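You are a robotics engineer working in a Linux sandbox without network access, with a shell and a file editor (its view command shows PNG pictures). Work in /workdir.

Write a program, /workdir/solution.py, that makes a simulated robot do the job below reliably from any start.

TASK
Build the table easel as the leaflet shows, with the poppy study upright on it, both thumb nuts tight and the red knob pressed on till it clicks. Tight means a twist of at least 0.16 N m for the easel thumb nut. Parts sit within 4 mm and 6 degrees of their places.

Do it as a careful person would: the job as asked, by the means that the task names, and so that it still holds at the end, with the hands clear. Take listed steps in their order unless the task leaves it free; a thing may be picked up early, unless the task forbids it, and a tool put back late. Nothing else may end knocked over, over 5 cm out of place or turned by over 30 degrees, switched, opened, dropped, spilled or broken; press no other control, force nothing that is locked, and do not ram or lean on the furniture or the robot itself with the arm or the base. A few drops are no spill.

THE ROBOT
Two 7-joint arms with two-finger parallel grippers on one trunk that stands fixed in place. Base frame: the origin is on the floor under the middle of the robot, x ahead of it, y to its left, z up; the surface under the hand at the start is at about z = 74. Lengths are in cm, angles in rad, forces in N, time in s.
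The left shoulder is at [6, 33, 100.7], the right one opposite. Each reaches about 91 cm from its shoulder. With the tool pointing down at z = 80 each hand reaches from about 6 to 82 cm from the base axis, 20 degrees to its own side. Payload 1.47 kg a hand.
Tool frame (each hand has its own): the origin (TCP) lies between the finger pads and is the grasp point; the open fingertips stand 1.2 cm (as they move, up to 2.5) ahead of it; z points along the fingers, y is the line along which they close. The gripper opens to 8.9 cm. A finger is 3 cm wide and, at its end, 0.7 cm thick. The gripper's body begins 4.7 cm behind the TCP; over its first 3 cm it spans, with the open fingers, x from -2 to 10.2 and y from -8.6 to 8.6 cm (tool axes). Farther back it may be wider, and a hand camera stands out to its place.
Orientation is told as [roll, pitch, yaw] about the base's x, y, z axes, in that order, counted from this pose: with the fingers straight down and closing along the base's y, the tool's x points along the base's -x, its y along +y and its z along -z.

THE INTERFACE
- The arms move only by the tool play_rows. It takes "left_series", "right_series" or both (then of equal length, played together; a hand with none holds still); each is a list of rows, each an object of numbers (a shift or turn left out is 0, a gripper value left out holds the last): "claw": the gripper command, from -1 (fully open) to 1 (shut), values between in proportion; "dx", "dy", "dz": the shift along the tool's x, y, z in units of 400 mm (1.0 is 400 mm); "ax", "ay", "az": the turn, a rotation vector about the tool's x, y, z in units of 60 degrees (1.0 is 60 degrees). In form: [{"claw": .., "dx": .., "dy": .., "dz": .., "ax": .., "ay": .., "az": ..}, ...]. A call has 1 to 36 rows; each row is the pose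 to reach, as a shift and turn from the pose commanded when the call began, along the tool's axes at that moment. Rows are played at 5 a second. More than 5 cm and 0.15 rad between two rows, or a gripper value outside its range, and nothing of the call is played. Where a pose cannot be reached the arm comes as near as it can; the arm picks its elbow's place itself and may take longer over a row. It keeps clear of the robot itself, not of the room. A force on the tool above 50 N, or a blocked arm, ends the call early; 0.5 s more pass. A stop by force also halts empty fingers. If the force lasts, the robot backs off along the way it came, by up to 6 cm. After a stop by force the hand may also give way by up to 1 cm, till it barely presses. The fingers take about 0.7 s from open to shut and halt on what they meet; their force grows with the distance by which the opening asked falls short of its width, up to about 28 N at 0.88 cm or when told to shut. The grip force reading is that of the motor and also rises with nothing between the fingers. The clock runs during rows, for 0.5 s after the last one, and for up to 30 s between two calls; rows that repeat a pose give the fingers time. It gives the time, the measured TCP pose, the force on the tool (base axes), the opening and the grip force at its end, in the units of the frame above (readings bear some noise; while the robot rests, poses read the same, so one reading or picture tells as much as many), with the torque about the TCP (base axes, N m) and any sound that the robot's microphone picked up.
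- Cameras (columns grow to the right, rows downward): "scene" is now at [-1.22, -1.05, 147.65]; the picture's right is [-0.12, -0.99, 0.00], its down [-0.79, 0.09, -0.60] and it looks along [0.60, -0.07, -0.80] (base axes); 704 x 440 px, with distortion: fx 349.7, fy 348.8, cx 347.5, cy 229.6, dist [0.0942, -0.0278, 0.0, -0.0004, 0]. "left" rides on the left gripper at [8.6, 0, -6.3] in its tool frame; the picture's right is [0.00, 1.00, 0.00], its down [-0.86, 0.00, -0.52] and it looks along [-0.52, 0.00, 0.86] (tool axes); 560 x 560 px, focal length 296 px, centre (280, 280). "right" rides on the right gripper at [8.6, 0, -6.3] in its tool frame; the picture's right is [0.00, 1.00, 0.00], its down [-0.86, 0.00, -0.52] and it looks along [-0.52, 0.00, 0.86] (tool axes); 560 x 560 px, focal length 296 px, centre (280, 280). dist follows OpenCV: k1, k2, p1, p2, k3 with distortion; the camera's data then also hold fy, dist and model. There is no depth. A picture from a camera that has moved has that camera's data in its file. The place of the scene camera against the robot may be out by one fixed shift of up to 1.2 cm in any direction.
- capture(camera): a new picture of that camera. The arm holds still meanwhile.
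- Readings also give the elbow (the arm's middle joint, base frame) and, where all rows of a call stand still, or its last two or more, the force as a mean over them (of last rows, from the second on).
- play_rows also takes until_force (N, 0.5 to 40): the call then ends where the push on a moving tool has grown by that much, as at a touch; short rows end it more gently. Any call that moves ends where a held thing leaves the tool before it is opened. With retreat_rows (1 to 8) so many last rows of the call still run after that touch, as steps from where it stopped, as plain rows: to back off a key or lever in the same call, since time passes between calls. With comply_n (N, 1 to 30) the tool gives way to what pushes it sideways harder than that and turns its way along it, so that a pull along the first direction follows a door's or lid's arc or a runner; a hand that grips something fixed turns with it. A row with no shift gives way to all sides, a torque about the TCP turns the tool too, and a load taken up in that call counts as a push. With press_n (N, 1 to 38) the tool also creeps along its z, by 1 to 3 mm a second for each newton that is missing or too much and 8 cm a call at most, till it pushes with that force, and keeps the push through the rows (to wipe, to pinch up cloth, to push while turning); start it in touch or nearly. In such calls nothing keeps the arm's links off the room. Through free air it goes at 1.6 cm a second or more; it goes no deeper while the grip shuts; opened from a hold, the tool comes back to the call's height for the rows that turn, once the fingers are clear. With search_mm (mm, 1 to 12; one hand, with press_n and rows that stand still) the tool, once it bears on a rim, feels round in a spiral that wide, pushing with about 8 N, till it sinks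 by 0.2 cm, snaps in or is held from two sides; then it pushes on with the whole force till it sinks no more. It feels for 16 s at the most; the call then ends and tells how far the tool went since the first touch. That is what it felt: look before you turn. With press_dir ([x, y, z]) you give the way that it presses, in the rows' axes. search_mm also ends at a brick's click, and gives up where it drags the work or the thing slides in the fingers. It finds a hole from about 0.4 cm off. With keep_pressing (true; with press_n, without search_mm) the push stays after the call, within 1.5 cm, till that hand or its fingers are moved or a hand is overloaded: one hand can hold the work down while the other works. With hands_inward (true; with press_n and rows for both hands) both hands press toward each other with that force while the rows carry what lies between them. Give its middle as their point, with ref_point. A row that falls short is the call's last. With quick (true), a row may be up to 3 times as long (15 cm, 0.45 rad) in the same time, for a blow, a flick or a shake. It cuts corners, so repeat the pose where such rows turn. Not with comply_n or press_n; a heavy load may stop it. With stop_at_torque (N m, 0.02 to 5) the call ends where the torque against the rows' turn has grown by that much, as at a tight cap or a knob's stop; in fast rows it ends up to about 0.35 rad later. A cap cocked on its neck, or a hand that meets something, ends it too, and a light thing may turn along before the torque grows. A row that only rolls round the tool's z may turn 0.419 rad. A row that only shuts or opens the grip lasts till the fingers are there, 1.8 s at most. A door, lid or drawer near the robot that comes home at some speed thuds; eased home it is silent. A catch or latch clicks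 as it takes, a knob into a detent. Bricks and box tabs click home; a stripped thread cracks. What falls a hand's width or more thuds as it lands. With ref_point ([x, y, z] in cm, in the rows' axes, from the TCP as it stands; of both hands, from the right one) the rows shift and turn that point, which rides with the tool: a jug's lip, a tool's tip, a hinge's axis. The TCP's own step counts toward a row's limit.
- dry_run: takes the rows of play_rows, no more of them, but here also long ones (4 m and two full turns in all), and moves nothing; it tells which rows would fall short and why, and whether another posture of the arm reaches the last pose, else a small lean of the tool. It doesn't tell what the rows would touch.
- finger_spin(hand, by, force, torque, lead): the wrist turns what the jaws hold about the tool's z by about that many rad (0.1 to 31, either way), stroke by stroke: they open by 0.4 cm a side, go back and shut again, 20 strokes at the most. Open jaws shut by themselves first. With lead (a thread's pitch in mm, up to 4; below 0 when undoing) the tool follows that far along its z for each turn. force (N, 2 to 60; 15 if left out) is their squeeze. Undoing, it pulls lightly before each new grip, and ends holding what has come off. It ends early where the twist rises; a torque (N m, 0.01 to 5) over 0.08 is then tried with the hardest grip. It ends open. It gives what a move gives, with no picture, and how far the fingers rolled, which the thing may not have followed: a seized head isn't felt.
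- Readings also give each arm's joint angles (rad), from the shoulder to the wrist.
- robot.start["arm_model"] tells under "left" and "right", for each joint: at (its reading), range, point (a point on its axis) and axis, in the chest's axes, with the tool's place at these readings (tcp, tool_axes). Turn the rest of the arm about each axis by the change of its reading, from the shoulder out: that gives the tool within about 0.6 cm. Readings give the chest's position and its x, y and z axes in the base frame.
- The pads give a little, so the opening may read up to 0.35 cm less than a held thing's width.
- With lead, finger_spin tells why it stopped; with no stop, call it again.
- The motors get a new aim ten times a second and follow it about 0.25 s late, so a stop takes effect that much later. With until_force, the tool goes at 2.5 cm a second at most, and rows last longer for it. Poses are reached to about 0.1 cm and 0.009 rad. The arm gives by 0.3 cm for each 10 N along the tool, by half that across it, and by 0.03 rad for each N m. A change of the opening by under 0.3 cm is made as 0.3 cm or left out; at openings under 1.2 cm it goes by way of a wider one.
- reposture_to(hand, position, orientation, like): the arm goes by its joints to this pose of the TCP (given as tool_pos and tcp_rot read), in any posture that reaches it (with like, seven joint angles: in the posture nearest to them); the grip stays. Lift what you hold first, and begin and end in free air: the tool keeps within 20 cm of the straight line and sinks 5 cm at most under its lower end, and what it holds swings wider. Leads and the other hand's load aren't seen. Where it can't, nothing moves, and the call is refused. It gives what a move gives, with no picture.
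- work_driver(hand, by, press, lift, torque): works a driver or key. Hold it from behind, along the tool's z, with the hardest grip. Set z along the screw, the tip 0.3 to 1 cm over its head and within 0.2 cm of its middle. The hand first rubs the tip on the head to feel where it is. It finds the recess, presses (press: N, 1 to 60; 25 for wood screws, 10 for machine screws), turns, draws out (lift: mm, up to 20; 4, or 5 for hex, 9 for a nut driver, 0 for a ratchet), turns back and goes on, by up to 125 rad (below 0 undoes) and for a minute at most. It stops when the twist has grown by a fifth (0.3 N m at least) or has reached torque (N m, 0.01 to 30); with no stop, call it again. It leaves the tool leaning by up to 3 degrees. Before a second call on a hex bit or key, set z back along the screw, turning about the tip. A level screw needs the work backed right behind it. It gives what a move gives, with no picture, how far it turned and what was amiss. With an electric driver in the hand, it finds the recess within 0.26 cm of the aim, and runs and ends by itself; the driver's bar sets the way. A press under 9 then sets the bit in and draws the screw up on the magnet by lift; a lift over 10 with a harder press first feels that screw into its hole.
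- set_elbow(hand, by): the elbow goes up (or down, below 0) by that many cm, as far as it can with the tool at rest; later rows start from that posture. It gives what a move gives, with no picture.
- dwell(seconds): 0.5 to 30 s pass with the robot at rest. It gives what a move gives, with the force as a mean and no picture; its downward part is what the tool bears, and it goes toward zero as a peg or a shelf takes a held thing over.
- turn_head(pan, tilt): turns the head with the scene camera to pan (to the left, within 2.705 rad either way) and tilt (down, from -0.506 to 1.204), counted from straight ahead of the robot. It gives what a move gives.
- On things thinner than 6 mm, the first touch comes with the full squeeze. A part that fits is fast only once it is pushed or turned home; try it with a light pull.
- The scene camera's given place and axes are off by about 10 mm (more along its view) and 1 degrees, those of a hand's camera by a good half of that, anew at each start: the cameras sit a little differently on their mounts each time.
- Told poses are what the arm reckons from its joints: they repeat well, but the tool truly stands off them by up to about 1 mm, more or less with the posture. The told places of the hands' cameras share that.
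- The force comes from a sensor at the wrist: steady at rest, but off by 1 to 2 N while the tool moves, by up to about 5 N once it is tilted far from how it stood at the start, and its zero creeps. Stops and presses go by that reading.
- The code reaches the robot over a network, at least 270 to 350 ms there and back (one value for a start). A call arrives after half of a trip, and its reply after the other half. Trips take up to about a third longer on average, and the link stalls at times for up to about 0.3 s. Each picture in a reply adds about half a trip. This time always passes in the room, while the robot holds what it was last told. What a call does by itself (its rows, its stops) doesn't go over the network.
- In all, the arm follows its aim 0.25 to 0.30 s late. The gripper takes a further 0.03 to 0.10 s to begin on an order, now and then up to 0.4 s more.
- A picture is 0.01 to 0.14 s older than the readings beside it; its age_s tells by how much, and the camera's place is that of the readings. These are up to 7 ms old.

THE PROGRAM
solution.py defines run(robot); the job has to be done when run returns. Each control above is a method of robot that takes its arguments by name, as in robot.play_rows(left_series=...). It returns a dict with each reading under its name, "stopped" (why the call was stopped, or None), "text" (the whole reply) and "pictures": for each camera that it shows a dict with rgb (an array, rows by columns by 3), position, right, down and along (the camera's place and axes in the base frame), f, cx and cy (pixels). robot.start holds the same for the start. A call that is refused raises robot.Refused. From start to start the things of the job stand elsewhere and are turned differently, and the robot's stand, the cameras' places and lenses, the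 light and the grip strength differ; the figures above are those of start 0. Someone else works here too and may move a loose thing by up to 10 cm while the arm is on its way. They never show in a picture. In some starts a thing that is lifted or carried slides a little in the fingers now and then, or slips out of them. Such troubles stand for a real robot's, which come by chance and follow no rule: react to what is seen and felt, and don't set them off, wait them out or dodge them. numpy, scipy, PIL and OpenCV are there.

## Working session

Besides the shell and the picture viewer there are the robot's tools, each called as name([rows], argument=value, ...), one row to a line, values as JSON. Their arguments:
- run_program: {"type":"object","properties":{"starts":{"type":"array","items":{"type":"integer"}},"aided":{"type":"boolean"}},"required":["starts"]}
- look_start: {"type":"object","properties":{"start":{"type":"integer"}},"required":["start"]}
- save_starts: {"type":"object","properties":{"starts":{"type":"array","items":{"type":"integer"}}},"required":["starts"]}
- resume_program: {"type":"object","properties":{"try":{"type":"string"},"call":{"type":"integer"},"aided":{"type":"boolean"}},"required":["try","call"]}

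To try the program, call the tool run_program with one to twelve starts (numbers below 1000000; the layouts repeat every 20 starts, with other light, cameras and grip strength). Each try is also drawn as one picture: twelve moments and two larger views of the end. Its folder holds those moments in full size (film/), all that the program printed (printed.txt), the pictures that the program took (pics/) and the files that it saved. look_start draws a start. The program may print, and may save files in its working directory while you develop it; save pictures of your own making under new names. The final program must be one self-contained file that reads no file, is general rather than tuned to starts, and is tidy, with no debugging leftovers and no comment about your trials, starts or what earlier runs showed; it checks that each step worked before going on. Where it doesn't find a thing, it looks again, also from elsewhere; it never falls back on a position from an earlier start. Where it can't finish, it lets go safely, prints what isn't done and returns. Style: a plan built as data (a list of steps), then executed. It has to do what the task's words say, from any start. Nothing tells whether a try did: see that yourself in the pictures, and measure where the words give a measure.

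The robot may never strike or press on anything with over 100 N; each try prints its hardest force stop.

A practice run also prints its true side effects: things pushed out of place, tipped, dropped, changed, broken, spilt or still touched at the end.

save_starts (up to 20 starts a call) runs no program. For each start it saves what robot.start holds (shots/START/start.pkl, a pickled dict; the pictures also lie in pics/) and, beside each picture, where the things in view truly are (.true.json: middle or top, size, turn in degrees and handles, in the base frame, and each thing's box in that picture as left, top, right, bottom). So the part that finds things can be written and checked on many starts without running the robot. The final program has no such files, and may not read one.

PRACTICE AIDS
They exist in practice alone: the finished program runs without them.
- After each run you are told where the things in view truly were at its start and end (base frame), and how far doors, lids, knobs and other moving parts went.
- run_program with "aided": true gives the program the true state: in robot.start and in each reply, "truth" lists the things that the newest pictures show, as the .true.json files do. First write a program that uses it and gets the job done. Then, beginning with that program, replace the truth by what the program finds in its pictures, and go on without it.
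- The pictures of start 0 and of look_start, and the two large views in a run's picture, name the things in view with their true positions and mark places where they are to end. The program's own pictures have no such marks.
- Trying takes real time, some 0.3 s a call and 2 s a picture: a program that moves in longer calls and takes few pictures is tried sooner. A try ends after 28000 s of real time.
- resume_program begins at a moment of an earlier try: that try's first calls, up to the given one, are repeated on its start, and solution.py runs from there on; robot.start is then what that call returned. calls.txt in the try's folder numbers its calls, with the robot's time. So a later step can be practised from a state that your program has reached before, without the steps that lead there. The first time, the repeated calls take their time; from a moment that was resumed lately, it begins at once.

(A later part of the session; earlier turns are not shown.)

```bash
cd /workdir; ls; ls runs 2>/dev/null | tail -30; md5sum solution.py v/solution_028.py; diff -r src src_028
```

```text
all.py
ba0.py
cal006.pkl
cal12L.npy
cal12left.npy
cal12right.npy
crop.py
d1.py
d2.py
d3.py
d4.py
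d5.py
dd.py
dev.py
devrun.py
e1.py
e10.py
e11.py
e12.py
e2.py
e3.py
e9.py
ed.py
endview.py
eps.py
fake.py
fcase.py
fd.sh
fdrop.py
fdrop2.py
final.py
fk.sh
geo.py
gl.py
ih.py
k1.py
kin0.py
lg.sh
lib0.py
logger.py
mk.py
montage.py
mx.py
p1.py
pics
pinm.py
pinm2.py
q1.py
q2.py
r1.py
r10.py
r11.py
r12.py
r13.py
r14.py
r15.py
r2.py
r3.py
r4.py
r5.py
r6.py
r7.py
r8.py
r9.py
rp.py
runs
seq.py
sh.py
shots
sl.sh
solution.py
src
src_016
src_019
src_020
src_022
src_023
src_025
src_026
src_026pre
src_027
src_028
st.py
start0
t0.py
t1.py
t2.py
t3.py
t4.py
t5.py
t6.py
t7.py
t8.py
v
w1.py
w10.py
w2.py
w3.py
w4.py
w5.py
w6.py
w7.py
w8.py
w9.py
x1.py
x2.py
x3.py
x4.py
x5.py
x6.py
x_corner.py
x_flip.py
x_ho.py
x_stress.py
y1.py
y2.py
y3.py
y4.py
y5.py
y6.py
z1.py
z2.py
z3.py
z4.py
z5.py
zm.py
028_start125
028_start126
028_start127
028_start128
028_start129
028_start130
028_start131
028_start132
028_start133
028_start134
029_start120
029_start121
029_start122
029_start123
029_start124
029_start126
029_start129
029_start130
030_start120
030_start121
030_start122
030_start123
030_start124
030_start125
030_start126
030_start127
030_start128
030_start129
030_start130
030_start131
80d585868c6e02bfe0178cbb45837129  solution.py
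56c744a5c6fc10d23966143574a64595  v/solution_028.py
diff -r src/f_parts.py src_028/f_parts.py
158,161c158,160
<     the other is. Seen from either, the fingertips reach as deep as the point."""
<     return [grip for camera, lean, cost in ((top, -0.6, 2.5), (-top, 0.98, 3))
<             for grip in grips([point + TIP_CORNER * np.cos(lean) * top], -side, (camera,), width,
<                               {lean: cost}, SPARE)]
---
>     the other is."""
>     return (grips([point], -side, (top,), width, {-0.6: SPARE + 2.5})
>             + grips([point], -side, (-top,), width, {0.98: SPARE + 2.5}))
299c298
<         + slanted((-0.35, 0, 0.35), X, 4.0) + slanted((0.35, 0, 0.35), -X, 4.0)),
---
>         + slanted((-0.35, 0, 1.45), X, 4.0) + slanted((0.35, 0, 1.45), -X, 4.0)),
312c311
<         + slanted((-0.8, 0, -0.05), X, 2.2) + slanted((-0.9, 0, 1.8), X, 2.0, -Z)),
---
>         + slanted((-0.75, 0, 1.3), X, 2.2) + slanted((-0.75, 0, 1.05), X, 2.2, -Z)),
316c315
<         + slanted((-1.0, 0, -0.1), X, 2.35) + slanted((-1.48, 0, 1.15), X, 2.35, -Z)),
---
>         + slanted((-1.0, 0, 1.2), X, 2.35) + slanted((-1.0, 0, 0.25), X, 2.35, -Z)),
diff -r src/i_handle.py src_028/i_handle.py
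5c5
<     ABOVE = pose(0.6 * Z)     # a part is planned to be set down so much higher than it will be
---
>     ABOVE = pose(0.35 * Z)    # a part is planned to be set down so much higher than it will be
94d93
<             stance.cost += 0.6 * (stance.grip is tried.grip and stance.grip.cost >= SPARE)
```

```bash
cd /workdir; cp -r src src_031; python3 final.py solution.py; cp solution.py v/solution_031.py; md5sum solution.py; python3 v/unused.py; wc solution.py; diff solution.py v/solution_028.py; grep -n "truth\|LOG\|open(\|pickle" solution.py | head
```

```text
2988 lines
96eaad34498bcc8e2db12b53b05ac2fa  solution.py
unused def __add__
unused def __getitem__
unused def __post_init__
  2988  18312 150082 solution.py
1048,1051c1048,1050
<     the other is. Seen from either, the fingertips reach as deep as the point."""
<     return [grip for camera, lean, cost in ((top, -0.6, 2.5), (-top, 0.98, 3))
<             for grip in grips([point + TIP_CORNER * np.cos(lean) * top], -side, (camera,), width,
<                               {lean: cost}, SPARE)]
---
>     the other is."""
>     return (grips([point], -side, (top,), width, {-0.6: SPARE + 2.5})
>             + grips([point], -side, (-top,), width, {0.98: SPARE + 2.5}))
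1189c1188
<         + slanted((-0.35, 0, 0.35), X, 4.0) + slanted((0.35, 0, 0.35), -X, 4.0)),
---
>         + slanted((-0.35, 0, 1.45), X, 4.0) + slanted((0.35, 0, 1.45), -X, 4.0)),
1202c1201
<         + slanted((-0.8, 0, -0.05), X, 2.2) + slanted((-0.9, 0, 1.8), X, 2.0, -Z)),
---
>         + slanted((-0.75, 0, 1.3), X, 2.2) + slanted((-0.75, 0, 1.05), X, 2.2, -Z)),
1206c1205
<         + slanted((-1.0, 0, -0.1), X, 2.35) + slanted((-1.48, 0, 1.15), X, 2.35, -Z)),
---
>         + slanted((-1.0, 0, 1.2), X, 2.35) + slanted((-1.0, 0, 0.25), X, 2.35, -Z)),
1958c1957
<     ABOVE = pose(0.6 * Z)     # a part is planned to be set down so much higher than it will be
---
>     ABOVE = pose(0.35 * Z)    # a part is planned to be set down so much higher than it will be
2045d2043
<             stance.cost += 0.6 * (stance.grip is tried.grip and stance.grip.cost >= SPARE)
```

```bash
cd /workdir; python3 gl.py 030_start120 030_start121 030_start122 030_start123 030_start124 030_start125 030_start126 030_start127 030_start128 030_start129 030_start130 030_start131 2>&1 | cut -c1-200 | head -120
```

```text
120 18 nut l 2 [-1, 2.38, 2.38] 55 1.000 ok  [ 0.     0.042  0.002 -0.     0.    -0.001]
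120 62 knob r 2 [-1, 2.16, 2.16] 64 0.991 ok  [ 0.008  0.064 -0.006  0.002 -0.     0.001]
120 89 knob l 38 [-1, 2.12, 2.12] 55 0.964 ok  [ 0.059  0.026  0.041 -0.003 -0.007  0.002]
120 107 knob r 4 None  ?
120 120 knob r 5 [-1, 2.16, 2.16] 62 0.903 ok  [-0.028  0.096 -0.035 -0.004 -0.007  0.   ]
121 17 nut l 2 None   in test there is no clear way for the left arm
121 20 knob l 2 [-1, 2.16, 2.16] 61 0.925 ok  [-0.056  0.027 -0.045  0.    -0.001  0.   ]
121 47 knob l 18 [-1, 0.0, 2.8] 64 0.875 missed
121 62 knob l 18 [-1, 0.0, 2.8] 65 0.969 missed
121 175 knob r 6 [-1, 1.68, 1.68] 78 0.910 ok  [-0.031 -0.018  0.057  0.001  0.042  0.001]
121 194 knob l 4 None  ?
121 207 knob l 5 [-1, 2.16, 2.16] 61 0.984 ok  [-0.05   0.031 -0.056 -0.002  0.004  0.001]
122 18 nut r 2 [-1, 2.34, 2.34] 62 0.919 ok  [-0.006  0.107  0.008 -0.001  0.    -0.002]
122 62 knob r 2 [-1, 2.17, 2.17] 69 1.000 ok  [-0.058  0.046 -0.047  0.001 -0.001  0.   ]
122 93 knob r 33 None  ?
122 103 knob r 28 [-1, 2.17, 2.17] 88 0.588 ok  [ 0.126  0.024 -0.057  0.     0.083  0.002]
122 118 knob r 4 [-1, 2.17, 2.17] 80 0.787 ok  [-0.064  0.099  0.017 -0.     0.045  0.002]
123 17 nut r 2 [-1, 2.36, 2.24] 58 0.931 ok  [-0.031  0.051 -0.001 -0.    -0.    -0.001]
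123 48 nut r 6 [-1, 2.39, 2.39] 94 0.996 ok  [-0.002 -0.021 -0.012 -0.    -0.    -0.   ]
123 64 nut r 4 [-1, 2.24, 2.24] 73 0.932 ok  [-0.     0.031  0.03  -0.001  0.002 -0.001]
123 100 knob r 2 [-1, 2.17, 2.17] 66 1.000 ok  [-0.062  0.002 -0.059 -0.002 -0.001 -0.002]
123 129 knob l 6 [-1, 1.81, 1.81] 76 0.921 ok  [ 0.014  0.123 -0.134 -0.001  0.071  0.002]
123 146 knob r 7 [-1, 3.36, 3.36] 78 0.410 missed
123 165 knob r 7 [-1, 1.67, 1.67] 4 0.167 ok  [-0.033 -0.019 -0.028 -0.002 -0.006  0.002]
123 185 knob r 4 None  ?
123 199 knob l 4 [-1, 2.2, 2.2] 11 0.509 ok  [-0.029  0.027 -0.088 -0.001  0.003 -0.   ]
124 18 nut r 2 [-1, 2.4, 2.4] 58 0.931 ok  [-0.027  0.109 -0.014 -0.     0.    -0.002]
124 62 knob l 2 [-1, 2.21, 2.21] 68 0.997 ok  [ 0.031 -0.042  0.002  0.    -0.002  0.   ]
124 89 knob l 6 None  missed
124 101 knob l 7 [-1, 1.68, 1.68] 82 0.655 ok  [-0.128 -0.112 -0.113  0.002 -0.011  0.001]
124 118 knob l 4 None  ?
124 130 knob l 5 [-1, 2.21, 2.21] 67 0.940 ok  [-0.002 -0.076 -0.059  0.001  0.004  0.001]
125 18 nut l 2 [-1, 2.36, 2.36] 57 0.947 ok  [-0.001  0.026  0.003 -0.    -0.    -0.001]
125 80 knob r 2 [-1, 2.2, 2.2] 65 0.985 ok  [-0.012  0.03  -0.037  0.001  0.002  0.   ]
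125 108 knob r 4 None  ?
125 118 knob r 5 [-1, 2.2, 2.2] 61 0.984 ok  [ 0.002  0.007 -0.03  -0.001  0.003  0.001]
126 19 nut l 2 [-1, 2.25, 2.25] 54 1.000 ok  [ 0.012  0.039  0.02  -0.     0.001 -0.001]
126 39 knob l 2 [-1, 2.19, 2.19] 59 1.000 ok  [-0.014 -0.019  0.    -0.001 -0.002 -0.001]
126 70 knob r 6 [-1, 1.77, 1.77] 70 0.914 ok  [-0.115 -0.034 -0.011 -0.     0.045 -0.001]
126 85 knob r 4 None  ?
126 97 knob r 5 [-1, 2.16, 2.16] 58 0.810 ok  [-0.064 -0.046 -0.064 -0.     0.003  0.001]
127 18 nut r 2 [-1, 2.23, 2.23] 53 0.962 ok  [ 0.085  0.016  0.084 -0.     0.001 -0.   ]
127 78 knob l 2 [-1, 2.2, 2.2] 65 0.952 ok  [-0.078  0.017 -0.049 -0.001 -0.001 -0.001]
127 112 knob r 33 [-1, 2.2, 2.2] 64 0.875 ok  [-0.08  -0.001 -0.107  0.001 -0.002  0.   ]
127 130 knob r 6 None  ?
127 143 knob r 6 [-1, 1.8, 1.8] 70 0.929 ok  [-0.107  0.013  0.088 -0.     0.054 -0.   ]
127 158 knob r 7 [-1, 1.8, 1.8] 70 0.786 ok  [-0.053 -0.005  0.003  0.     0.072 -0.   ]
127 176 knob r 4 None  ?
127 188 knob r 4 [-1, 2.2, 2.2] 71 0.845 ok  [-0.064  0.019 -0.015 -0.    -0.01   0.001]
128 18 nut l 2 None   in test the right arm cannot make way
128 22 knob l 2 [-1, 2.15, 2.15] 60 0.983 ok  [ 0.012 -0.034  0.004  0.001 -0.001  0.001]
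128 49 knob l 4 [-1, 2.15, 2.15] 73 0.877 ok  [-0.12  -0.023 -0.06  -0.001  0.001 -0.002]
129 20 nut l 2 [-1, 2.2, 2.2] 55 0.945 ok  [-0.103  0.032 -0.037 -0.    -0.001 -0.   ]
129 48 nut r 6 [-1, 2.24, 2.24] 90 0.956 ok  [ 0.007  0.039 -0.02  -0.002  0.008 -0.003]
129 66 nut r 4 [-1, 2.2, 2.2] 68 0.882 ok  [-0.022  0.004  0.005  0.001 -0.001  0.001]
129 99 knob r 2 [-1, 2.2, 2.2] 59 0.968 ok  [ 0.081 -0.042  0.047 -0.001 -0.    -0.001]
129 126 knob r 6 [-1, 1.64, 1.64] 68 0.971 ok  [ 0.041 -0.058 -0.159  0.001  0.071 -0.001]
129 144 knob r 4 None  ?
129 157 knob r 5 [-1, 2.16, 2.16] 58 0.948 ok  [-0.027  0.029 -0.044 -0.001  0.003 -0.   ]
130 18 nut l 2 [-1, 2.4, 2.4] 54 1.000 ok  [ 0.015  0.09   0.003 -0.001  0.    -0.001]
130 45 knob l 2 [-1, 2.16, 2.16] 61 0.981 ok  [-0.001  0.088 -0.01   0.    -0.001 -0.   ]
130 79 knob l 6 [-1, 1.64, 1.64] 71 0.845 ok  [ 0.396  0.054  0.361 -0.001 -0.002 -0.   ]
130 99 knob r 4 None  ?
130 115 knob r 4 [-1, 2.16, 2.16] 0 0.000 ok  [-0.064  0.026 -0.066 -0.     0.003  0.   ]
131 18 nut l 2 [-1, 2.31, 2.31] 60 0.983 ok  [ 0.005  0.057  0.005 -0.     0.    -0.001]
131 64 knob l 2 [-1, 2.16, 2.16] 66 0.985 ok  [-0.022  0.058 -0.051 -0.    -0.001 -0.001]
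131 98 knob l 4 [-1, 2.21, 2.21] 78 0.872 ok  [-0.011  0.061 -0.011 -0.001  0.004  0.001]
```

run_program(starts=[135,136,137,138,139,140,141,142,143,144,145,146])

```text
start 135: the program ran to its end; ended at 1429 s after 633 calls; force stops 0; side effects: none; picture: runs/031_start135/film.png
truly, at the start (base frame, cm): easel base middle [55.7, -8.6, 75.4], turned -91.0 degrees; easel upright middle [38.3, 24.9, 74.8], turned -108.0 degrees; easel brace middle [42.4, 6.6, 76.4], turned -91.0 degrees; shelf pin middle [33.8, -23.0, 76.0], turned -97.0 degrees; steel washer middle [33.0, -30.6, 75.6], turned -97.0 degrees; easel upright middle [41.8, 16.9, 74.8], turned -92.0 degrees; easel brace middle [60.0, 6.0, 76.4], turned -96.0 degrees; shelf pin middle [33.4, -26.8, 76.0], turned -97.0 degrees; steel washer middle [32.5, -34.4, 75.6], turned -97.0 degrees; easel ledge middle [40.1, -7.8, 75.1], turned -98.0 degrees; easel mast middle [51.1, 10.6, 74.5], turned -92.0 degrees; easel cross rail middle [31.0, -9.6, 74.6], turned -82.0 degrees; poppy study board middle [57.0, -33.8, 81.5], turned -63.0 degrees; top clamp middle [61.4, 27.9, 74.9], turned -31.0 degrees; small water pot middle [43.5, -30.8, 76.5], turned 131.0 degrees; brush beaker middle [35.5, -44.5, 77.1], turned 64.0 degrees
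truly, at the end (base frame, cm): easel base middle [51.9, -9.9, 75.4], turned -5.0 degrees; easel upright middle [44.6, -7.3, 84.6], turned 174.0 degrees; easel brace middle [59.8, -5.6, 77.2], turned -5.0 degrees; easel upright middle [59.5, -8.5, 84.6], turned 175.0 degrees; easel brace middle [44.8, -4.4, 77.2], turned -4.0 degrees; easel ledge middle [52.0, -8.9, 81.8], turned -5.0 degrees; easel mast middle [52.1, -7.9, 87.0], turned -5.0 degrees; easel cross rail middle [52.0, -8.0, 92.6], turned -5.0 degrees; poppy study board middle [51.9, -9.9, 88.9], turned -5.0 degrees; top clamp middle [52.0, -8.5, 96.0], turned -5.0 degrees; small water pot middle [44.5, -14.2, 77.3], turned 100.0 degrees; brush beaker middle [58.5, -15.4, 77.9], turned 23.0 degrees; easel thumb nut middle [59.5, -8.5, 94.1], turned -108.0 degrees; easel thumb nut middle [44.6, -7.3, 94.1], turned 96.0 degrees; mast knob middle [52.1, -7.9, 99.6], turned -118.0 degrees; green tube middle [35.7, 40.1, 74.8], turned 8.0 degrees
The easel is built.

start 136: the program ran to its end; ended at 1652 s after 777 calls; force stops 0; side effects: none; picture: runs/031_start136/film.png
truly, at the start (base frame, cm): easel base middle [69.8, -8.1, 75.4], turned 91.0 degrees; easel upright middle [54.6, 25.2, 74.8], turned -106.0 degrees; easel brace middle [57.0, -0.9, 76.4], turned -91.0 degrees; shelf pin middle [48.1, -29.8, 76.0], turned -97.0 degrees; steel washer middle [47.2, -37.3, 75.6], turned -97.0 degrees; easel upright middle [46.9, 18.2, 74.8], turned -86.0 degrees; easel brace middle [66.7, 6.6, 76.4], turned -109.0 degrees; shelf pin middle [47.7, -33.5, 76.0], turned -97.0 degrees; steel washer middle [46.8, -41.1, 75.6], turned -97.0 degrees; easel ledge middle [48.3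, -2.5, 75.1], turned -77.0 degrees; easel mast middle [50.8, 13.8, 74.5], turned -89.0 degrees; easel cross rail middle [38.4, 0.2, 74.6], turned -87.0 degrees; poppy study board middle [64.3, -28.9, 81.5], turned -87.0 degrees; top clamp middle [81.3, 17.1, 74.9], turned -154.0 degrees; small water pot middle [72.3, -26.2, 76.5], turned 4.0 degrees; brush beaker middle [57.1, -17.4, 77.1], turned -35.0 degrees
truly, at the end (base frame, cm): easel base middle [53.8, -3.9, 75.4], turned 18.0 degrees; easel upright middle [60.3, 0.3, 84.6], turned -162.0 degrees; easel brace middle [59.4, 3.1, 77.2], turned 18.0 degrees; easel upright middle [46.2, -4.4, 84.6], turned -162.0 degrees; easel brace middle [45.2, -1.6, 77.2], turned 18.0 degrees; easel ledge middle [53.5, -3.0, 81.8], turned 19.0 degrees; easel mast middle [53.3, -2.0, 87.0], turned 19.0 degrees; easel cross rail middle [53.2, -2.1, 92.6], turned -161.0 degrees; poppy study board middle [53.9, -3.9, 88.9], turned 19.0 degrees; top clamp middle [53.5, -2.5, 96.1], turned 19.0 degrees; small water pot middle [48.8, -10.9, 77.3], turned 44.0 degrees; brush beaker middle [62.1, -6.4, 77.9], turned -61.0 degrees; easel thumb nut middle [46.2, -4.4, 94.1], turned -18.0 degrees; easel thumb nut middle [60.3, 0.3, 94.1], turned -42.0 degrees; mast knob middle [53.3, -2.0, 99.6], turned 152.0 degrees; green tube middle [45.7, 40.1, 74.8], turned 8.0 degrees
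The easel is built.

start 137: the program ran to its end; ended at 1390 s after 616 calls; force stops 0; side effects: none; picture: runs/031_start137/film.png
truly, at the start (base frame, cm): easel base middle [60.8, -3.9, 75.4], turned -16.0 degrees; easel upright middle [49.8, 33.9, 74.8], turned -78.0 degrees; easel brace middle [51.6, 11.5, 76.4], turned -110.0 degrees; shelf pin middle [35.9, -15.4, 76.0], turned -85.0 degrees; steel washer middle [36.6, -23.0, 75.6], turned -85.0 degrees; easel upright middle [55.2, 27.0, 74.8], turned -80.0 degrees; easel brace middle [71.1, 11.2, 76.4], turned -68.0 degrees; shelf pin middle [36.2, -19.2, 76.0], turned -85.0 degrees; steel washer middle [36.9, -26.8, 75.6], turned -85.0 degrees; easel ledge middle [41.5, 2.4, 75.1], turned 95.0 degrees; easel mast middle [51.1, 18.1, 74.5], turned -90.0 degrees; easel cross rail middle [34.0, -2.4, 74.6], turned -93.0 degrees; poppy study board middle [53.9, -32.4, 81.5], turned -75.0 degrees; top clamp middle [70.7, 18.5, 74.9], turned -138.0 degrees; small water pot middle [42.1, -44.7, 76.5], turned 101.0 degrees; brush beaker middle [65.1, -25.8, 77.1], turned -106.0 degrees
truly, at the end (base frame, cm): easel base middle [58.8, -10.0, 75.4], turned 0.0 degrees; easel upright middle [51.4, -8.0, 84.6], turned 179.0 degrees; easel brace middle [66.4, -5.1, 77.2], turned 0.0 degrees; easel upright middle [66.3, -8.0, 84.6], turned 180.0 degrees; easel brace middle [51.4, -5.1, 77.2], turned 0.0 degrees; shelf pin middle [51.4, -7.8, 80.4], turned -2.0 degrees; easel ledge middle [58.9, -9.0, 81.8], turned 0.0 degrees; easel mast middle [58.9, -8.0, 87.0], turned -180.0 degrees; easel cross rail middle [58.8, -8.0, 92.6], turned -180.0 degrees; poppy study board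 middle [58.9, -10.0, 88.9], turned 0.0 degrees; top clamp middle [58.9, -8.5, 96.0], turned 0.0 degrees; small water pot middle [51.9, -15.0, 77.3], turned 57.0 degrees; brush beaker middle [65.9, -15.1, 77.9], turned -105.0 degrees; easel thumb nut middle [51.4, -8.1, 94.1], turned 57.0 degrees; easel thumb nut middle [66.3, -8.1, 94.1], turned -11.0 degrees; mast knob middle [58.9, -7.9, 99.6], turned -101.0 degrees
The easel is built.

start 138: the program ran to its end; ended at 1224 s after 608 calls; force stops 0; side effects: none; picture: runs/031_start138/film.png
truly, at the start (base frame, cm): easel base middle [60.7, -6.0, 75.4], turned -76.0 degrees; easel upright middle [50.4, 31.2, 74.8], turned -96.0 degrees; easel brace middle [52.9, 11.1, 76.4], turned -57.0 degrees; shelf pin middle [41.9, -21.8, 76.0], turned -108.0 degrees; steel washer middle [39.5, -29.1, 75.6], turned -108.0 degrees; easel upright middle [42.9, 24.8, 74.8], turned -101.0 degrees; easel brace middle [71.1, 9.5, 76.4], turned -87.0 degrees; shelf pin middle [40.7, -25.4, 76.0], turned -108.0 degrees; steel washer middle [38.3, -32.7, 75.6], turned -108.0 degrees; easel ledge middle [42.1, -3.3, 75.1], turned -97.0 degrees; easel mast middle [50.2, 15.4, 74.5], turned -90.0 degrees; easel cross rail middle [34.5, 9.3, 74.6], turned -89.0 degrees; poppy study board middle [59.9, -28.2, 81.5], turned -67.0 degrees; top clamp middle [58.8, 39.4, 74.9], turned 5.0 degrees; small water pot middle [59.5, -44.1, 76.5], turned 48.0 degrees; brush beaker middle [46.1, -44.2, 77.1], turned -104.0 degrees
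truly, at the end (base frame, cm): easel base middle [59.0, -10.2, 75.4], turned -2.0 degrees; easel upright middle [51.6, -8.0, 84.7], turned 178.0 degrees; easel brace middle [66.7, -5.5, 77.2], turned -2.0 degrees; shelf pin middle [66.6, -8.3, 80.4], turned -2.0 degrees; steel washer middle [66.6, -8.4, 93.3], turned -91.0 degrees; easel upright middle [66.6, -8.5, 84.6], turned 178.0 degrees; easel brace middle [51.7, -5.0, 77.2], turned -2.0 degrees; steel washer middle [51.7, -8.1, 93.4], turned -91.0 degrees; easel ledge middle [59.1, -9.2, 81.8], turned -2.0 degrees; easel mast middle [59.1, -8.2, 87.0], turned 178.0 degrees; easel cross rail middle [59.1, -8.2, 92.6], turned -1.0 degrees; poppy study board middle [59.9, -28.2, 81.5], turned -67.0 degrees; top clamp middle [58.8, 39.4, 74.9], turned 5.0 degrees; small water pot middle [59.5, -44.1, 76.5], turned 48.0 degrees; brush beaker middle [46.1, -44.2, 77.1], turned -104.0 degrees; easel thumb nut middle [65.5, -15.8, 75.4], turned -112.0 degrees
Stopped: the nut does not get tight.
Not done: right thumb nut, left thumb nut, poppy study, top clamp, red knob, water pot, brush beaker.

start 139: the program ran to its end; ended at 1279 s after 575 calls; force stops 0; side effects: none; picture: runs/031_start139/film.png
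truly, at the start (base frame, cm): easel base middle [55.5, -13.4, 75.4], turned -107.0 degrees; easel upright middle [43.2, 27.1, 74.8], turned -122.0 degrees; easel brace middle [47.0, 3.4, 76.4], turned -103.0 degrees; shelf pin middle [37.0, -22.7, 76.0], turned -88.0 degrees; steel washer middle [37.3, -30.3, 75.6], turned -88.0 degrees; easel upright middle [41.7, 17.4, 74.8], turned -86.0 degrees; easel brace middle [53.4, 5.2, 76.4], turned -105.0 degrees; shelf pin middle [37.2, -26.5, 76.0], turned -88.0 degrees; steel washer middle [37.4, -34.1, 75.6], turned -88.0 degrees; easel ledge middle [39.0, -3.2, 75.1], turned -95.0 degrees; easel mast middle [47.5, 11.3, 74.5], turned -95.0 degrees; easel cross rail middle [29.9, -7.7, 74.6], turned -107.0 degrees; poppy study board middle [59.7, -37.4, 81.5], turned -115.0 degrees; top clamp middle [67.4, 20.2, 74.9], turned 45.0 degrees; small water pot middle [33.0, -41.9, 76.5], turned -23.0 degrees; brush beaker middle [38.2, -55.1, 77.1], turned -63.0 degrees
truly, at the end (base frame, cm): easel base middle [56.7, -10.1, 75.4], turned 16.0 degrees; easel upright middle [48.9, -10.3, 84.6], turned -165.0 degrees; easel brace middle [62.5, -3.3, 77.2], turned 16.0 degrees; shelf pin middle [48.9, -10.1, 80.4], turned 14.0 degrees; easel upright middle [63.3, -6.1, 84.6], turned -165.0 degrees; easel brace middle [48.1, -7.5, 77.2], turned 16.0 degrees; shelf pin middle [63.3, -6.2, 80.4], turned 15.0 degrees; easel ledge middle [56.4, -9.1, 81.8], turned 16.0 degrees; easel mast middle [56.2, -8.2, 87.0], turned -163.0 degrees; easel cross rail middle [56.2, -8.3, 92.6], turned 17.0 degrees; poppy study board middle [56.6, -10.1, 88.9], turned 16.0 degrees; top clamp middle [56.4, -8.7, 96.1], turned 17.0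 degrees; small water pot middle [51.4, -16.8, 77.3], turned -7.0 degrees; brush beaker middle [64.8, -13.0, 77.9], turned -50.0 degrees; easel thumb nut middle [63.3, -6.1, 94.1], turned -100.0 degrees; easel thumb nut middle [49.0, -10.3, 94.1], turned -33.0 degrees
The easel is built.

start 140: the program ran to its end; ended at 1409 s after 671 calls; force stops 0; side effects: none; picture: runs/031_start140/film.png
truly, at the start (base frame, cm): easel base middle [67.9, -10.3, 75.4], turned -70.0 degrees; easel upright middle [48.0, 31.8, 74.8], turned -68.0 degrees; easel brace middle [69.8, 6.6, 76.4], turned -80.0 degrees; shelf pin middle [43.4, -16.7, 76.0], turned -101.0 degrees; steel washer middle [41.9, -24.1, 75.6], turned -101.0 degrees; easel upright middle [61.0, 23.1, 74.8], turned -82.0 degrees; easel brace middle [76.5, 6.1, 76.4], turned -105.0 degrees; shelf pin middle [42.6, -20.4, 76.0], turned -101.0 degrees; steel washer middle [41.1, -27.9, 75.6], turned -101.0 degrees; easel ledge middle [51.7, 2.7, 75.1], turned -88.0 degrees; easel mast middle [61.3, 17.9, 74.5], turned -92.0 degrees; easel cross rail middle [36.8, 6.4, 74.6], turned 89.0 degrees; poppy study board middle [60.6, -36.2, 81.5], turned -66.0 degrees; top clamp middle [82.8, 20.5, 74.9], turned 176.0 degrees; small water pot middle [61.3, -51.4, 76.5], turned 131.0 degrees; brush beaker middle [51.1, -14.1, 77.1], turned 107.0 degrees
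truly, at the end (base frame, cm): easel base middle [54.0, -1.3, 75.4], turned 6.0 degrees; easel upright middle [46.4, -0.1, 84.6], turned -176.0 degrees; easel brace middle [61.0, 4.3, 77.2], turned 6.0 degrees; easel brace middle [46.1, 2.8, 77.2], turned 6.0 degrees; easel ledge middle [53.9, -0.3, 81.8], turned 6.0 degrees; easel mast middle [53.9, 0.7, 87.0], turned -174.0 degrees; easel cross rail middle [53.9, 0.7, 92.6], turned 6.0 degrees; poppy study board middle [54.0, -1.2, 88.9], turned 6.0 degrees; top clamp middle [54.0, 0.2, 96.1], turned 6.0 degrees; small water pot middle [47.6, -7.0, 77.3], turned -178.0 degrees; brush beaker middle [61.5, -5.5, 77.9], turned 80.0 degrees; easel thumb nut middle [61.3, 1.4, 94.1], turned 153.0 degrees; easel thumb nut middle [46.4, -0.1, 94.1], turned -44.0 degrees; mast knob middle [53.9, 0.8, 99.6], turned 28.0 degrees; green tube middle [45.7, 45.1, 74.8], turned 8.0 degrees; pin holder middle [42.3, -22.1, 75.0], turned -101.0 degrees
The easel is built.

start 141: the program ran to its end; ended at 1586 s after 714 calls; force stops 0; side effects: none; picture: runs/031_start141/film.png
truly, at the start (base frame, cm): easel base middle [53.1, -20.8, 75.4], turned 93.0 degrees; easel upright middle [36.5, 20.7, 74.8], turned -110.0 degrees; easel brace middle [46.4, -4.9, 76.4], turned -59.0 degrees; shelf pin middle [32.7, -28.1, 76.0], turned -88.0 degrees; steel washer middle [32.9, -35.7, 75.6], turned -88.0 degrees; easel upright middle [40.1, 13.3, 74.8], turned -94.0 degrees; easel brace middle [64.0, -1.1, 76.4], turned -103.0 degrees; shelf pin middle [32.8, -31.9, 76.0], turned -88.0 degrees; steel washer middle [33.0, -39.5, 75.6], turned -88.0 degrees; easel ledge middle [38.5, -11.6, 75.1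], turned -98.0 degrees; easel mast middle [44.0, 6.8, 74.5], turned -92.0 degrees; easel cross rail middle [28.9, -6.0, 74.6], turned -82.0 degrees; poppy study board middle [62.3, -45.3, 81.5], turned -66.0 degrees; top clamp middle [62.8, 7.4, 74.9], turned -36.0 degrees; small water pot middle [50.2, -39.4, 76.5], turned -55.0 degrees; brush beaker middle [39.7, -57.4, 77.1], turned -173.0 degrees
truly, at the end (base frame, cm): easel base middle [51.1, -10.1, 75.4], turned 19.0 degrees; easel upright middle [43.4, -10.6, 84.6], turned -163.0 degrees; easel brace middle [56.7, -3.0, 77.2], turned 19.0 degrees; shelf pin middle [43.4, -10.6, 80.4], turned 17.0 degrees; easel upright middle [57.6, -5.8, 84.6], turned 18.0 degrees; easel brace middle [42.4, -7.8, 77.2], turned 19.0 degrees; shelf pin middle [57.6, -5.8, 80.4], turned 15.0 degrees; steel washer middle [57.6, -5.7, 93.3], turned -25.0 degrees; easel ledge middle [50.8, -9.1, 81.8], turned 19.0 degrees; easel mast middle [50.5, -8.2, 87.0], turned -161.0 degrees; easel cross rail middle [50.5, -8.2, 92.6], turned 19.0 degrees; poppy study board middle [51.1, -10.0, 88.9], turned 19.0 degrees; top clamp middle [50.7, -8.7, 96.1], turned 19.0 degrees; small water pot middle [46.2, -17.1, 77.3], turned -36.0 degrees; brush beaker middle [59.4, -12.6, 77.9], turned -90.0 degrees; easel thumb nut middle [43.3, -10.6, 94.1], turned -126.0 degrees
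The easel is built.

start 142: the program ran to its end; ended at 1405 s after 627 calls; force stops 0; side effects: none; picture: runs/031_start142/film.png
truly, at the start (base frame, cm): easel base middle [60.9, -11.0, 75.4], turned -75.0 degrees; easel upright middle [57.6, 29.9, 74.8], turned -90.0 degrees; easel brace middle [45.7, 6.0, 76.4], turned -65.0 degrees; shelf pin middle [41.0, -24.3, 76.0], turned -98.0 degrees; steel washer middle [39.9, -31.8, 75.6], turned -98.0 degrees; easel upright middle [50.7, 23.2, 74.8], turned -109.0 degrees; easel brace middle [64.1, 4.7, 76.4], turned -101.0 degrees; shelf pin middle [40.4, -28.1, 76.0], turned -98.0 degrees; steel washer middle [39.4, -35.6, 75.6], turned -98.0 degrees; easel ledge middle [43.4, -7.4, 75.1], turned -82.0 degrees; easel mast middle [48.6, 12.0, 74.5], turned -80.0 degrees; easel cross rail middle [34.2, -8.3, 74.6], turned 98.0 degrees; poppy study board middle [60.0, -34.1, 81.5], turned -89.0 degrees; top clamp middle [70.1, 11.1, 74.9], turned -112.0 degrees; small water pot middle [48.3, -30.3, 76.5], turned 3.0 degrees; brush beaker middle [40.2, -47.3, 77.1], turned 128.0 degrees
truly, at the end (base frame, cm): easel base middle [49.4, -7.4, 75.4], turned 4.0 degrees; easel upright middle [41.8, -6.0, 84.6], turned -177.0 degrees; easel brace middle [56.6, -2.0, 77.2], turned 4.0 degrees; easel upright middle [56.8, -4.9, 84.6], turned -177.0 degrees; easel brace middle [41.6, -3.1, 77.2], turned 4.0 degrees; shelf pin middle [41.8, -6.1, 80.4], turned 3.0 degrees; easel ledge middle [49.3, -6.4, 81.8], turned 4.0 degrees; easel mast middle [49.4, -5.4, 87.0], turned 4.0 degrees; easel cross rail middle [49.4, -5.5, 92.6], turned -176.0 degrees; poppy study board middle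 [49.4, -7.4, 88.9], turned 4.0 degrees; top clamp middle [49.4, -6.0, 96.0], turned 4.0 degrees; small water pot middle [42.9, -12.9, 77.3], turned 11.0 degrees; brush beaker middle [56.8, -11.9, 77.9], turned 133.0 degrees; easel thumb nut middle [41.8, -6.0, 94.1], turned -175.0 degrees; easel thumb nut middle [56.8, -5.0, 94.1], turned 29.0 degrees; mast knob middle [49.5, -5.4, 99.6], turned -2.0 degrees
The easel is built.

start 143: the program ran to its end; ended at 1315 s after 600 calls; force stops 0; side effects: none; picture: runs/031_start143/film.png
truly, at the start (base frame, cm): easel base middle [56.3, -15.9, 75.4], turned 10.0 degrees; easel upright middle [42.9, 26.2, 74.8], turned -96.0 degrees; easel brace middle [55.1, 1.1, 76.4], turned -77.0 degrees; shelf pin middle [32.3, -19.0, 76.0], turned -76.0 degrees; steel washer middle [34.1, -26.4, 75.6], turned -76.0 degrees; easel upright middle [45.2, 18.6, 74.8], turned -101.0 degrees; easel brace middle [65.7, 3.7, 76.4], turned -103.0 degrees; shelf pin middle [33.2, -22.7, 76.0], turned -76.0 degrees; steel washer middle [35.0, -30.1, 75.6], turned -76.0 degrees; easel ledge middle [36.9, -4.1, 75.1], turned -95.0 degrees; easel mast middle [49.9, 11.7, 74.5], turned -82.0 degrees; easel cross rail middle [28.5, -2.1, 74.6], turned -94.0 degrees; poppy study board middle [54.8, -37.5, 81.5], turned -90.0 degrees; top clamp middle [72.3, 18.3, 74.9], turned 42.0 degrees; small water pot middle [65.4, -31.7, 76.5], turned -65.0 degrees; brush beaker middle [34.2, -44.2, 77.1], turned 109.0 degrees
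truly, at the end (base frame, cm): easel base middle [49.1, -10.2, 75.4], turned 7.0 degrees; easel upright middle [41.5, -9.2, 84.6], turned -174.0 degrees; easel brace middle [55.9, -4.4, 77.2], turned 8.0 degrees; easel upright middle [56.3, -7.3, 84.6], turned -174.0 degrees; easel brace middle [41.1, -6.3, 77.2], turned 7.0 degrees; shelf pin middle [56.3, -7.3, 80.4], turned 6.0 degrees; easel ledge middle [49.0, -9.2, 81.8], turned 8.0 degrees; easel mast middle [48.9, -8.2, 87.0], turned 8.0 degrees; easel cross rail middle [48.8, -8.3, 92.6], turned 8.0 degrees; poppy study board middle [49.1, -10.2, 88.9], turned 8.0 degrees; top clamp middle [49.0, -8.8, 96.1], turned 8.0 degrees; small water pot middle [42.9, -16.1, 77.3], turned 121.0 degrees; brush beaker middle [56.8, -14.3, 77.9], turned 154.0 degrees; easel thumb nut middle [41.5, -9.3, 94.1], turned 103.0 degrees; easel thumb nut middle [56.3, -7.3, 94.1], turned -113.0 degrees; mast knob middle [48.9, -8.2, 99.6], turned -22.0 degrees
The easel is built.

start 144: the program ran to its end; ended at 1501 s after 712 calls; force stops 0; side effects: none; picture: runs/031_start144/film.png
truly, at the start (base frame, cm): easel base middle [71.3, -14.5, 75.4], turned -91.0 degrees; easel upright middle [59.1, 26.8, 74.8], turned -86.0 degrees; easel brace middle [60.2, 6.4, 76.4], turned -90.0 degrees; shelf pin middle [57.5, -21.2, 76.0], turned -97.0 degrees; steel washer middle [56.6, -28.8, 75.6], turned -97.0 degrees; easel upright middle [53.8, 20.1, 74.8], turned -103.0 degrees; easel brace middle [70.2, 8.3, 76.4], turned -88.0 degrees; shelf pin middle [57.1, -25.0, 76.0], turned -97.0 degrees; steel washer middle [56.2, -32.5, 75.6], turned -97.0 degrees; easel ledge middle [57.0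, -7.0, 75.1], turned -85.0 degrees; easel mast middle [61.9, 13.0, 74.5], turned -86.0 degrees; easel cross rail middle [47.2, -1.2, 74.6], turned -81.0 degrees; poppy study board middle [74.5, -36.1, 81.5], turned -99.0 degrees; top clamp middle [86.0, 16.4, 74.9], turned 169.0 degrees; small water pot middle [65.1, -55.3, 76.5], turned -170.0 degrees; brush beaker middle [52.4, -39.8, 77.1], turned -9.0 degrees
truly, at the end (base frame, cm): easel base middle [54.4, -1.6, 75.4], turned -4.0 degrees; easel upright middle [47.0, 0.9, 84.6], turned 175.0 degrees; easel brace middle [62.2, 2.8, 77.2], turned -4.0 degrees; easel upright middle [62.0, -0.1, 84.6], turned 175.0 degrees; easel brace middle [47.2, 3.8, 77.2], turned -4.0 degrees; easel ledge middle [54.4, -0.6, 81.8], turned -4.0 degrees; easel mast middle [54.5, 0.5, 87.0], turned 176.0 degrees; easel cross rail middle [54.5, 0.4, 92.6], turned -3.0 degrees; poppy study board middle [54.4, -1.5, 88.9], turned -3.0 degrees; top clamp middle [54.5, -0.1, 96.0], turned -4.0 degrees; small water pot middle [47.1, -6.1, 77.3], turned -129.0 degrees; brush beaker middle [61.1, -7.0, 77.9], turned 19.0 degrees; easel thumb nut middle [62.0, -0.1, 94.1], turned -151.0 degrees; easel thumb nut middle [47.0, 0.9, 94.1], turned -85.0 degrees; mast knob middle [54.5, 0.5, 99.6], turned -105.0 degrees; green tube middle [50.7, 40.1, 74.8], turned 8.0 degrees
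The easel is built.

start 145: the program ran to its end; ended at 1432 s after 672 calls; force stops 0; side effects: none; picture: runs/031_start145/film.png
truly, at the start (base frame, cm): easel base middle [51.8, -8.9, 75.4], turned -65.0 degrees; easel upright middle [41.7, 33.2, 74.8], turned -77.0 degrees; easel brace middle [42.3, 8.8, 76.4], turned -92.0 degrees; shelf pin middle [29.9, -15.1, 76.0], turned -86.0 degrees; steel washer middle [30.4, -22.7, 75.6], turned -86.0 degrees; easel upright middle [34.0, 25.6, 74.8], turned -104.0 degrees; easel brace middle [59.5, 8.3, 76.4], turned -115.0 degrees; shelf pin middle [30.2, -18.9, 76.0], turned -86.0 degrees; steel washer middle [30.7, -26.5, 75.6], turned -86.0 degrees; easel ledge middle [34.5, 5.3, 75.1], turned -92.0 degrees; easel mast middle [39.0, 19.4, 74.5], turned -91.0 degrees; easel cross rail middle [25.9, 2.4, 74.6], turned -84.0 degrees; poppy study board middle [48.1, -33.4, 81.5], turned -122.0 degrees; top clamp middle [59.6, 31.0, 74.9], turned -50.0 degrees; small water pot middle [27.4, -38.2, 76.5], turned -22.0 degrees; brush beaker middle [21.0, -22.0, 77.1], turned -47.0 degrees
truly, at the end (base frame, cm): easel base middle [53.9, -3.6, 75.4], turned 6.0 degrees; easel upright middle [46.3, -2.4, 84.6], turned -175.0 degrees; easel brace middle [60.9, 2.1, 77.2], turned 6.0 degrees; shelf pin middle [46.2, -2.3, 80.4], turned -175.0 degrees; steel washer middle [46.3, -2.5, 93.3], turned -36.0 degrees; easel upright middle [61.1, -0.8, 84.6], turned 5.0 degrees; easel brace middle [45.9, 0.5, 77.2], turned 6.0 degrees; steel washer middle [61.1, -0.8, 93.3], turned -82.0 degrees; easel ledge middle [53.8, -2.6, 81.8], turned 6.0 degrees; easel mast middle [53.7, -1.6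, 87.0], turned -174.0 degrees; easel cross rail middle [53.7, -1.7, 92.6], turned -174.0 degrees; poppy study board middle [53.9, -3.6, 88.9], turned 6.0 degrees; top clamp middle [53.8, -2.2, 96.1], turned 6.0 degrees; small water pot middle [47.5, -9.3, 77.3], turned 164.0 degrees; brush beaker middle [61.4, -7.8, 77.9], turned -63.0 degrees; easel thumb nut middle [46.3, -2.4, 94.1], turned 148.0 degrees
The easel is built.

start 146: the program ran to its end; ended at 1403 s after 669 calls; force stops 0; side effects: none; picture: runs/031_start146/film.png
truly, at the start (base frame, cm): easel base middle [62.0, -4.9, 75.4], turned -77.0 degrees; easel upright middle [47.6, 28.9, 74.8], turned -93.0 degrees; easel brace middle [61.7, 14.9, 76.4], turned -107.0 degrees; shelf pin middle [39.9, -16.3, 76.0], turned -66.0 degrees; steel washer middle [43.0, -23.2, 75.6], turned -66.0 degrees; easel upright middle [47.5, 24.3, 74.8], turned -91.0 degrees; easel brace middle [61.5, 10.7, 76.4], turned -88.0 degrees; shelf pin middle [41.5, -19.7, 76.0], turned -66.0 degrees; steel washer middle [44.6, -26.7, 75.6], turned -66.0 degrees; easel ledge middle [44.1, 4.1, 75.1], turned -85.0 degrees; easel mast middle [45.7, 17.4, 74.5], turned -92.0 degrees; easel cross rail middle [35.3, 0.9, 74.6], turned -91.0 degrees; poppy study board middle [59.5, -28.0, 81.5], turned -89.0 degrees; top clamp middle [61.5, 26.5, 74.9], turned 76.0 degrees; small water pot middle [61.9, -45.8, 76.5], turned -111.0 degrees; brush beaker middle [49.7, -48.0, 77.1], turned 25.0 degrees
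truly, at the end (base frame, cm): easel base middle [54.1, -7.3, 75.4], turned 16.0 degrees; easel upright middle [46.4, -7.4, 84.6], turned -166.0 degrees; easel brace middle [60.0, -0.5, 77.2], turned 16.0 degrees; easel upright middle [60.8, -3.4, 84.6], turned -165.0 degrees; easel brace middle [45.6, -4.6, 77.2], turned 16.0 degrees; shelf pin middle [60.7, -3.3, 80.4], turned 14.0 degrees; easel ledge middle [53.8, -6.3, 81.8], turned 16.0 degrees; easel mast middle [53.6, -5.3, 87.0], turned -165.0 degrees; easel cross rail middle [53.6, -5.4, 92.6], turned -165.0 degrees; poppy study board middle [54.2, -7.2, 88.9], turned 15.0 degrees; top clamp middle [53.8, -5.8, 96.0], turned 15.0 degrees; small water pot middle [48.8, -14.0, 77.3], turned -96.0 degrees; brush beaker middle [62.2, -10.2, 77.9], turned 12.0 degrees; easel thumb nut middle [60.8, -3.4, 94.1], turned -77.0 degrees; easel thumb nut middle [46.4, -7.4, 94.1], turned -83.0 degrees; mast knob middle [53.6, -5.3, 99.6], turned -118.0 degrees
The easel is built.
```

```bash
cd /workdir; cat runs/031_start138/printed.txt; tail -60 runs/031_start138/calls.txt | cut -c1-220
```

```text
Stopped: the nut does not get tight.
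Not done: right thumb nut, left thumb nut, poppy study, top clamp, red knob, water pot, brush beaker.
548 951.0 s reposture_to
549 951.4 s capture
550 956.2 s reposture_to
551 956.5 s capture
552 959.1 s reposture_to
553 965.8 s reposture_to
554 966.1 s capture
555 969.3 s reposture_to
556 969.6 s capture
557 974.7 s reposture_to
558 975.0 s capture
559 981.7 s reposture_to
560 982.0 s capture
561 985.4 s reposture_to
562 985.8 s capture
563 995.7 s reposture_to
564 996.0 s capture
565 1003.1 s reposture_to
566 1003.4 s capture
567 1007.0 s reposture_to
568 1007.3 s capture
569 1011.8 s reposture_to
570 1012.2 s capture
571 1018.5 s reposture_to
572 1018.8 s capture
573 1021.6 s reposture_to
574 1022.0 s capture
575 1027.7 s capture
576 1028.2 s capture
577 1030.9 s reposture_to
578 1032.9 s reposture_to
579 1033.2 s capture
580 1035.0 s play_rows
581 1037.9 s play_rows
582 1038.3 s capture
583 1039.8 s play_rows
584 1041.4 s play_rows
585 1041.8 s capture
586 1044.8 s reposture_to
587 1046.5 s reposture_to
588 1049.2 s reposture_to
589 1051.2 s reposture_to
590 1051.6 s capture
591 1052.2 s capture
592 1054.9 s play_rows
593 1055.2 s capture
594 1055.8 s capture
595 1059.6 s play_rows
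596 1061.0 s reposture_to
597 1063.5 s reposture_to
598 1066.0 s reposture_to
599 1127.8 s finger_spin
600 1213.4 s finger_spin
601 1214.8 s play_rows
602 1216.1 s play_rows
603 1217.6 s play_rows
604 1218.0 s capture
605 1218.5 s capture
606 1221.5 s reposture_to
607 1223.5 s reposture_to
```

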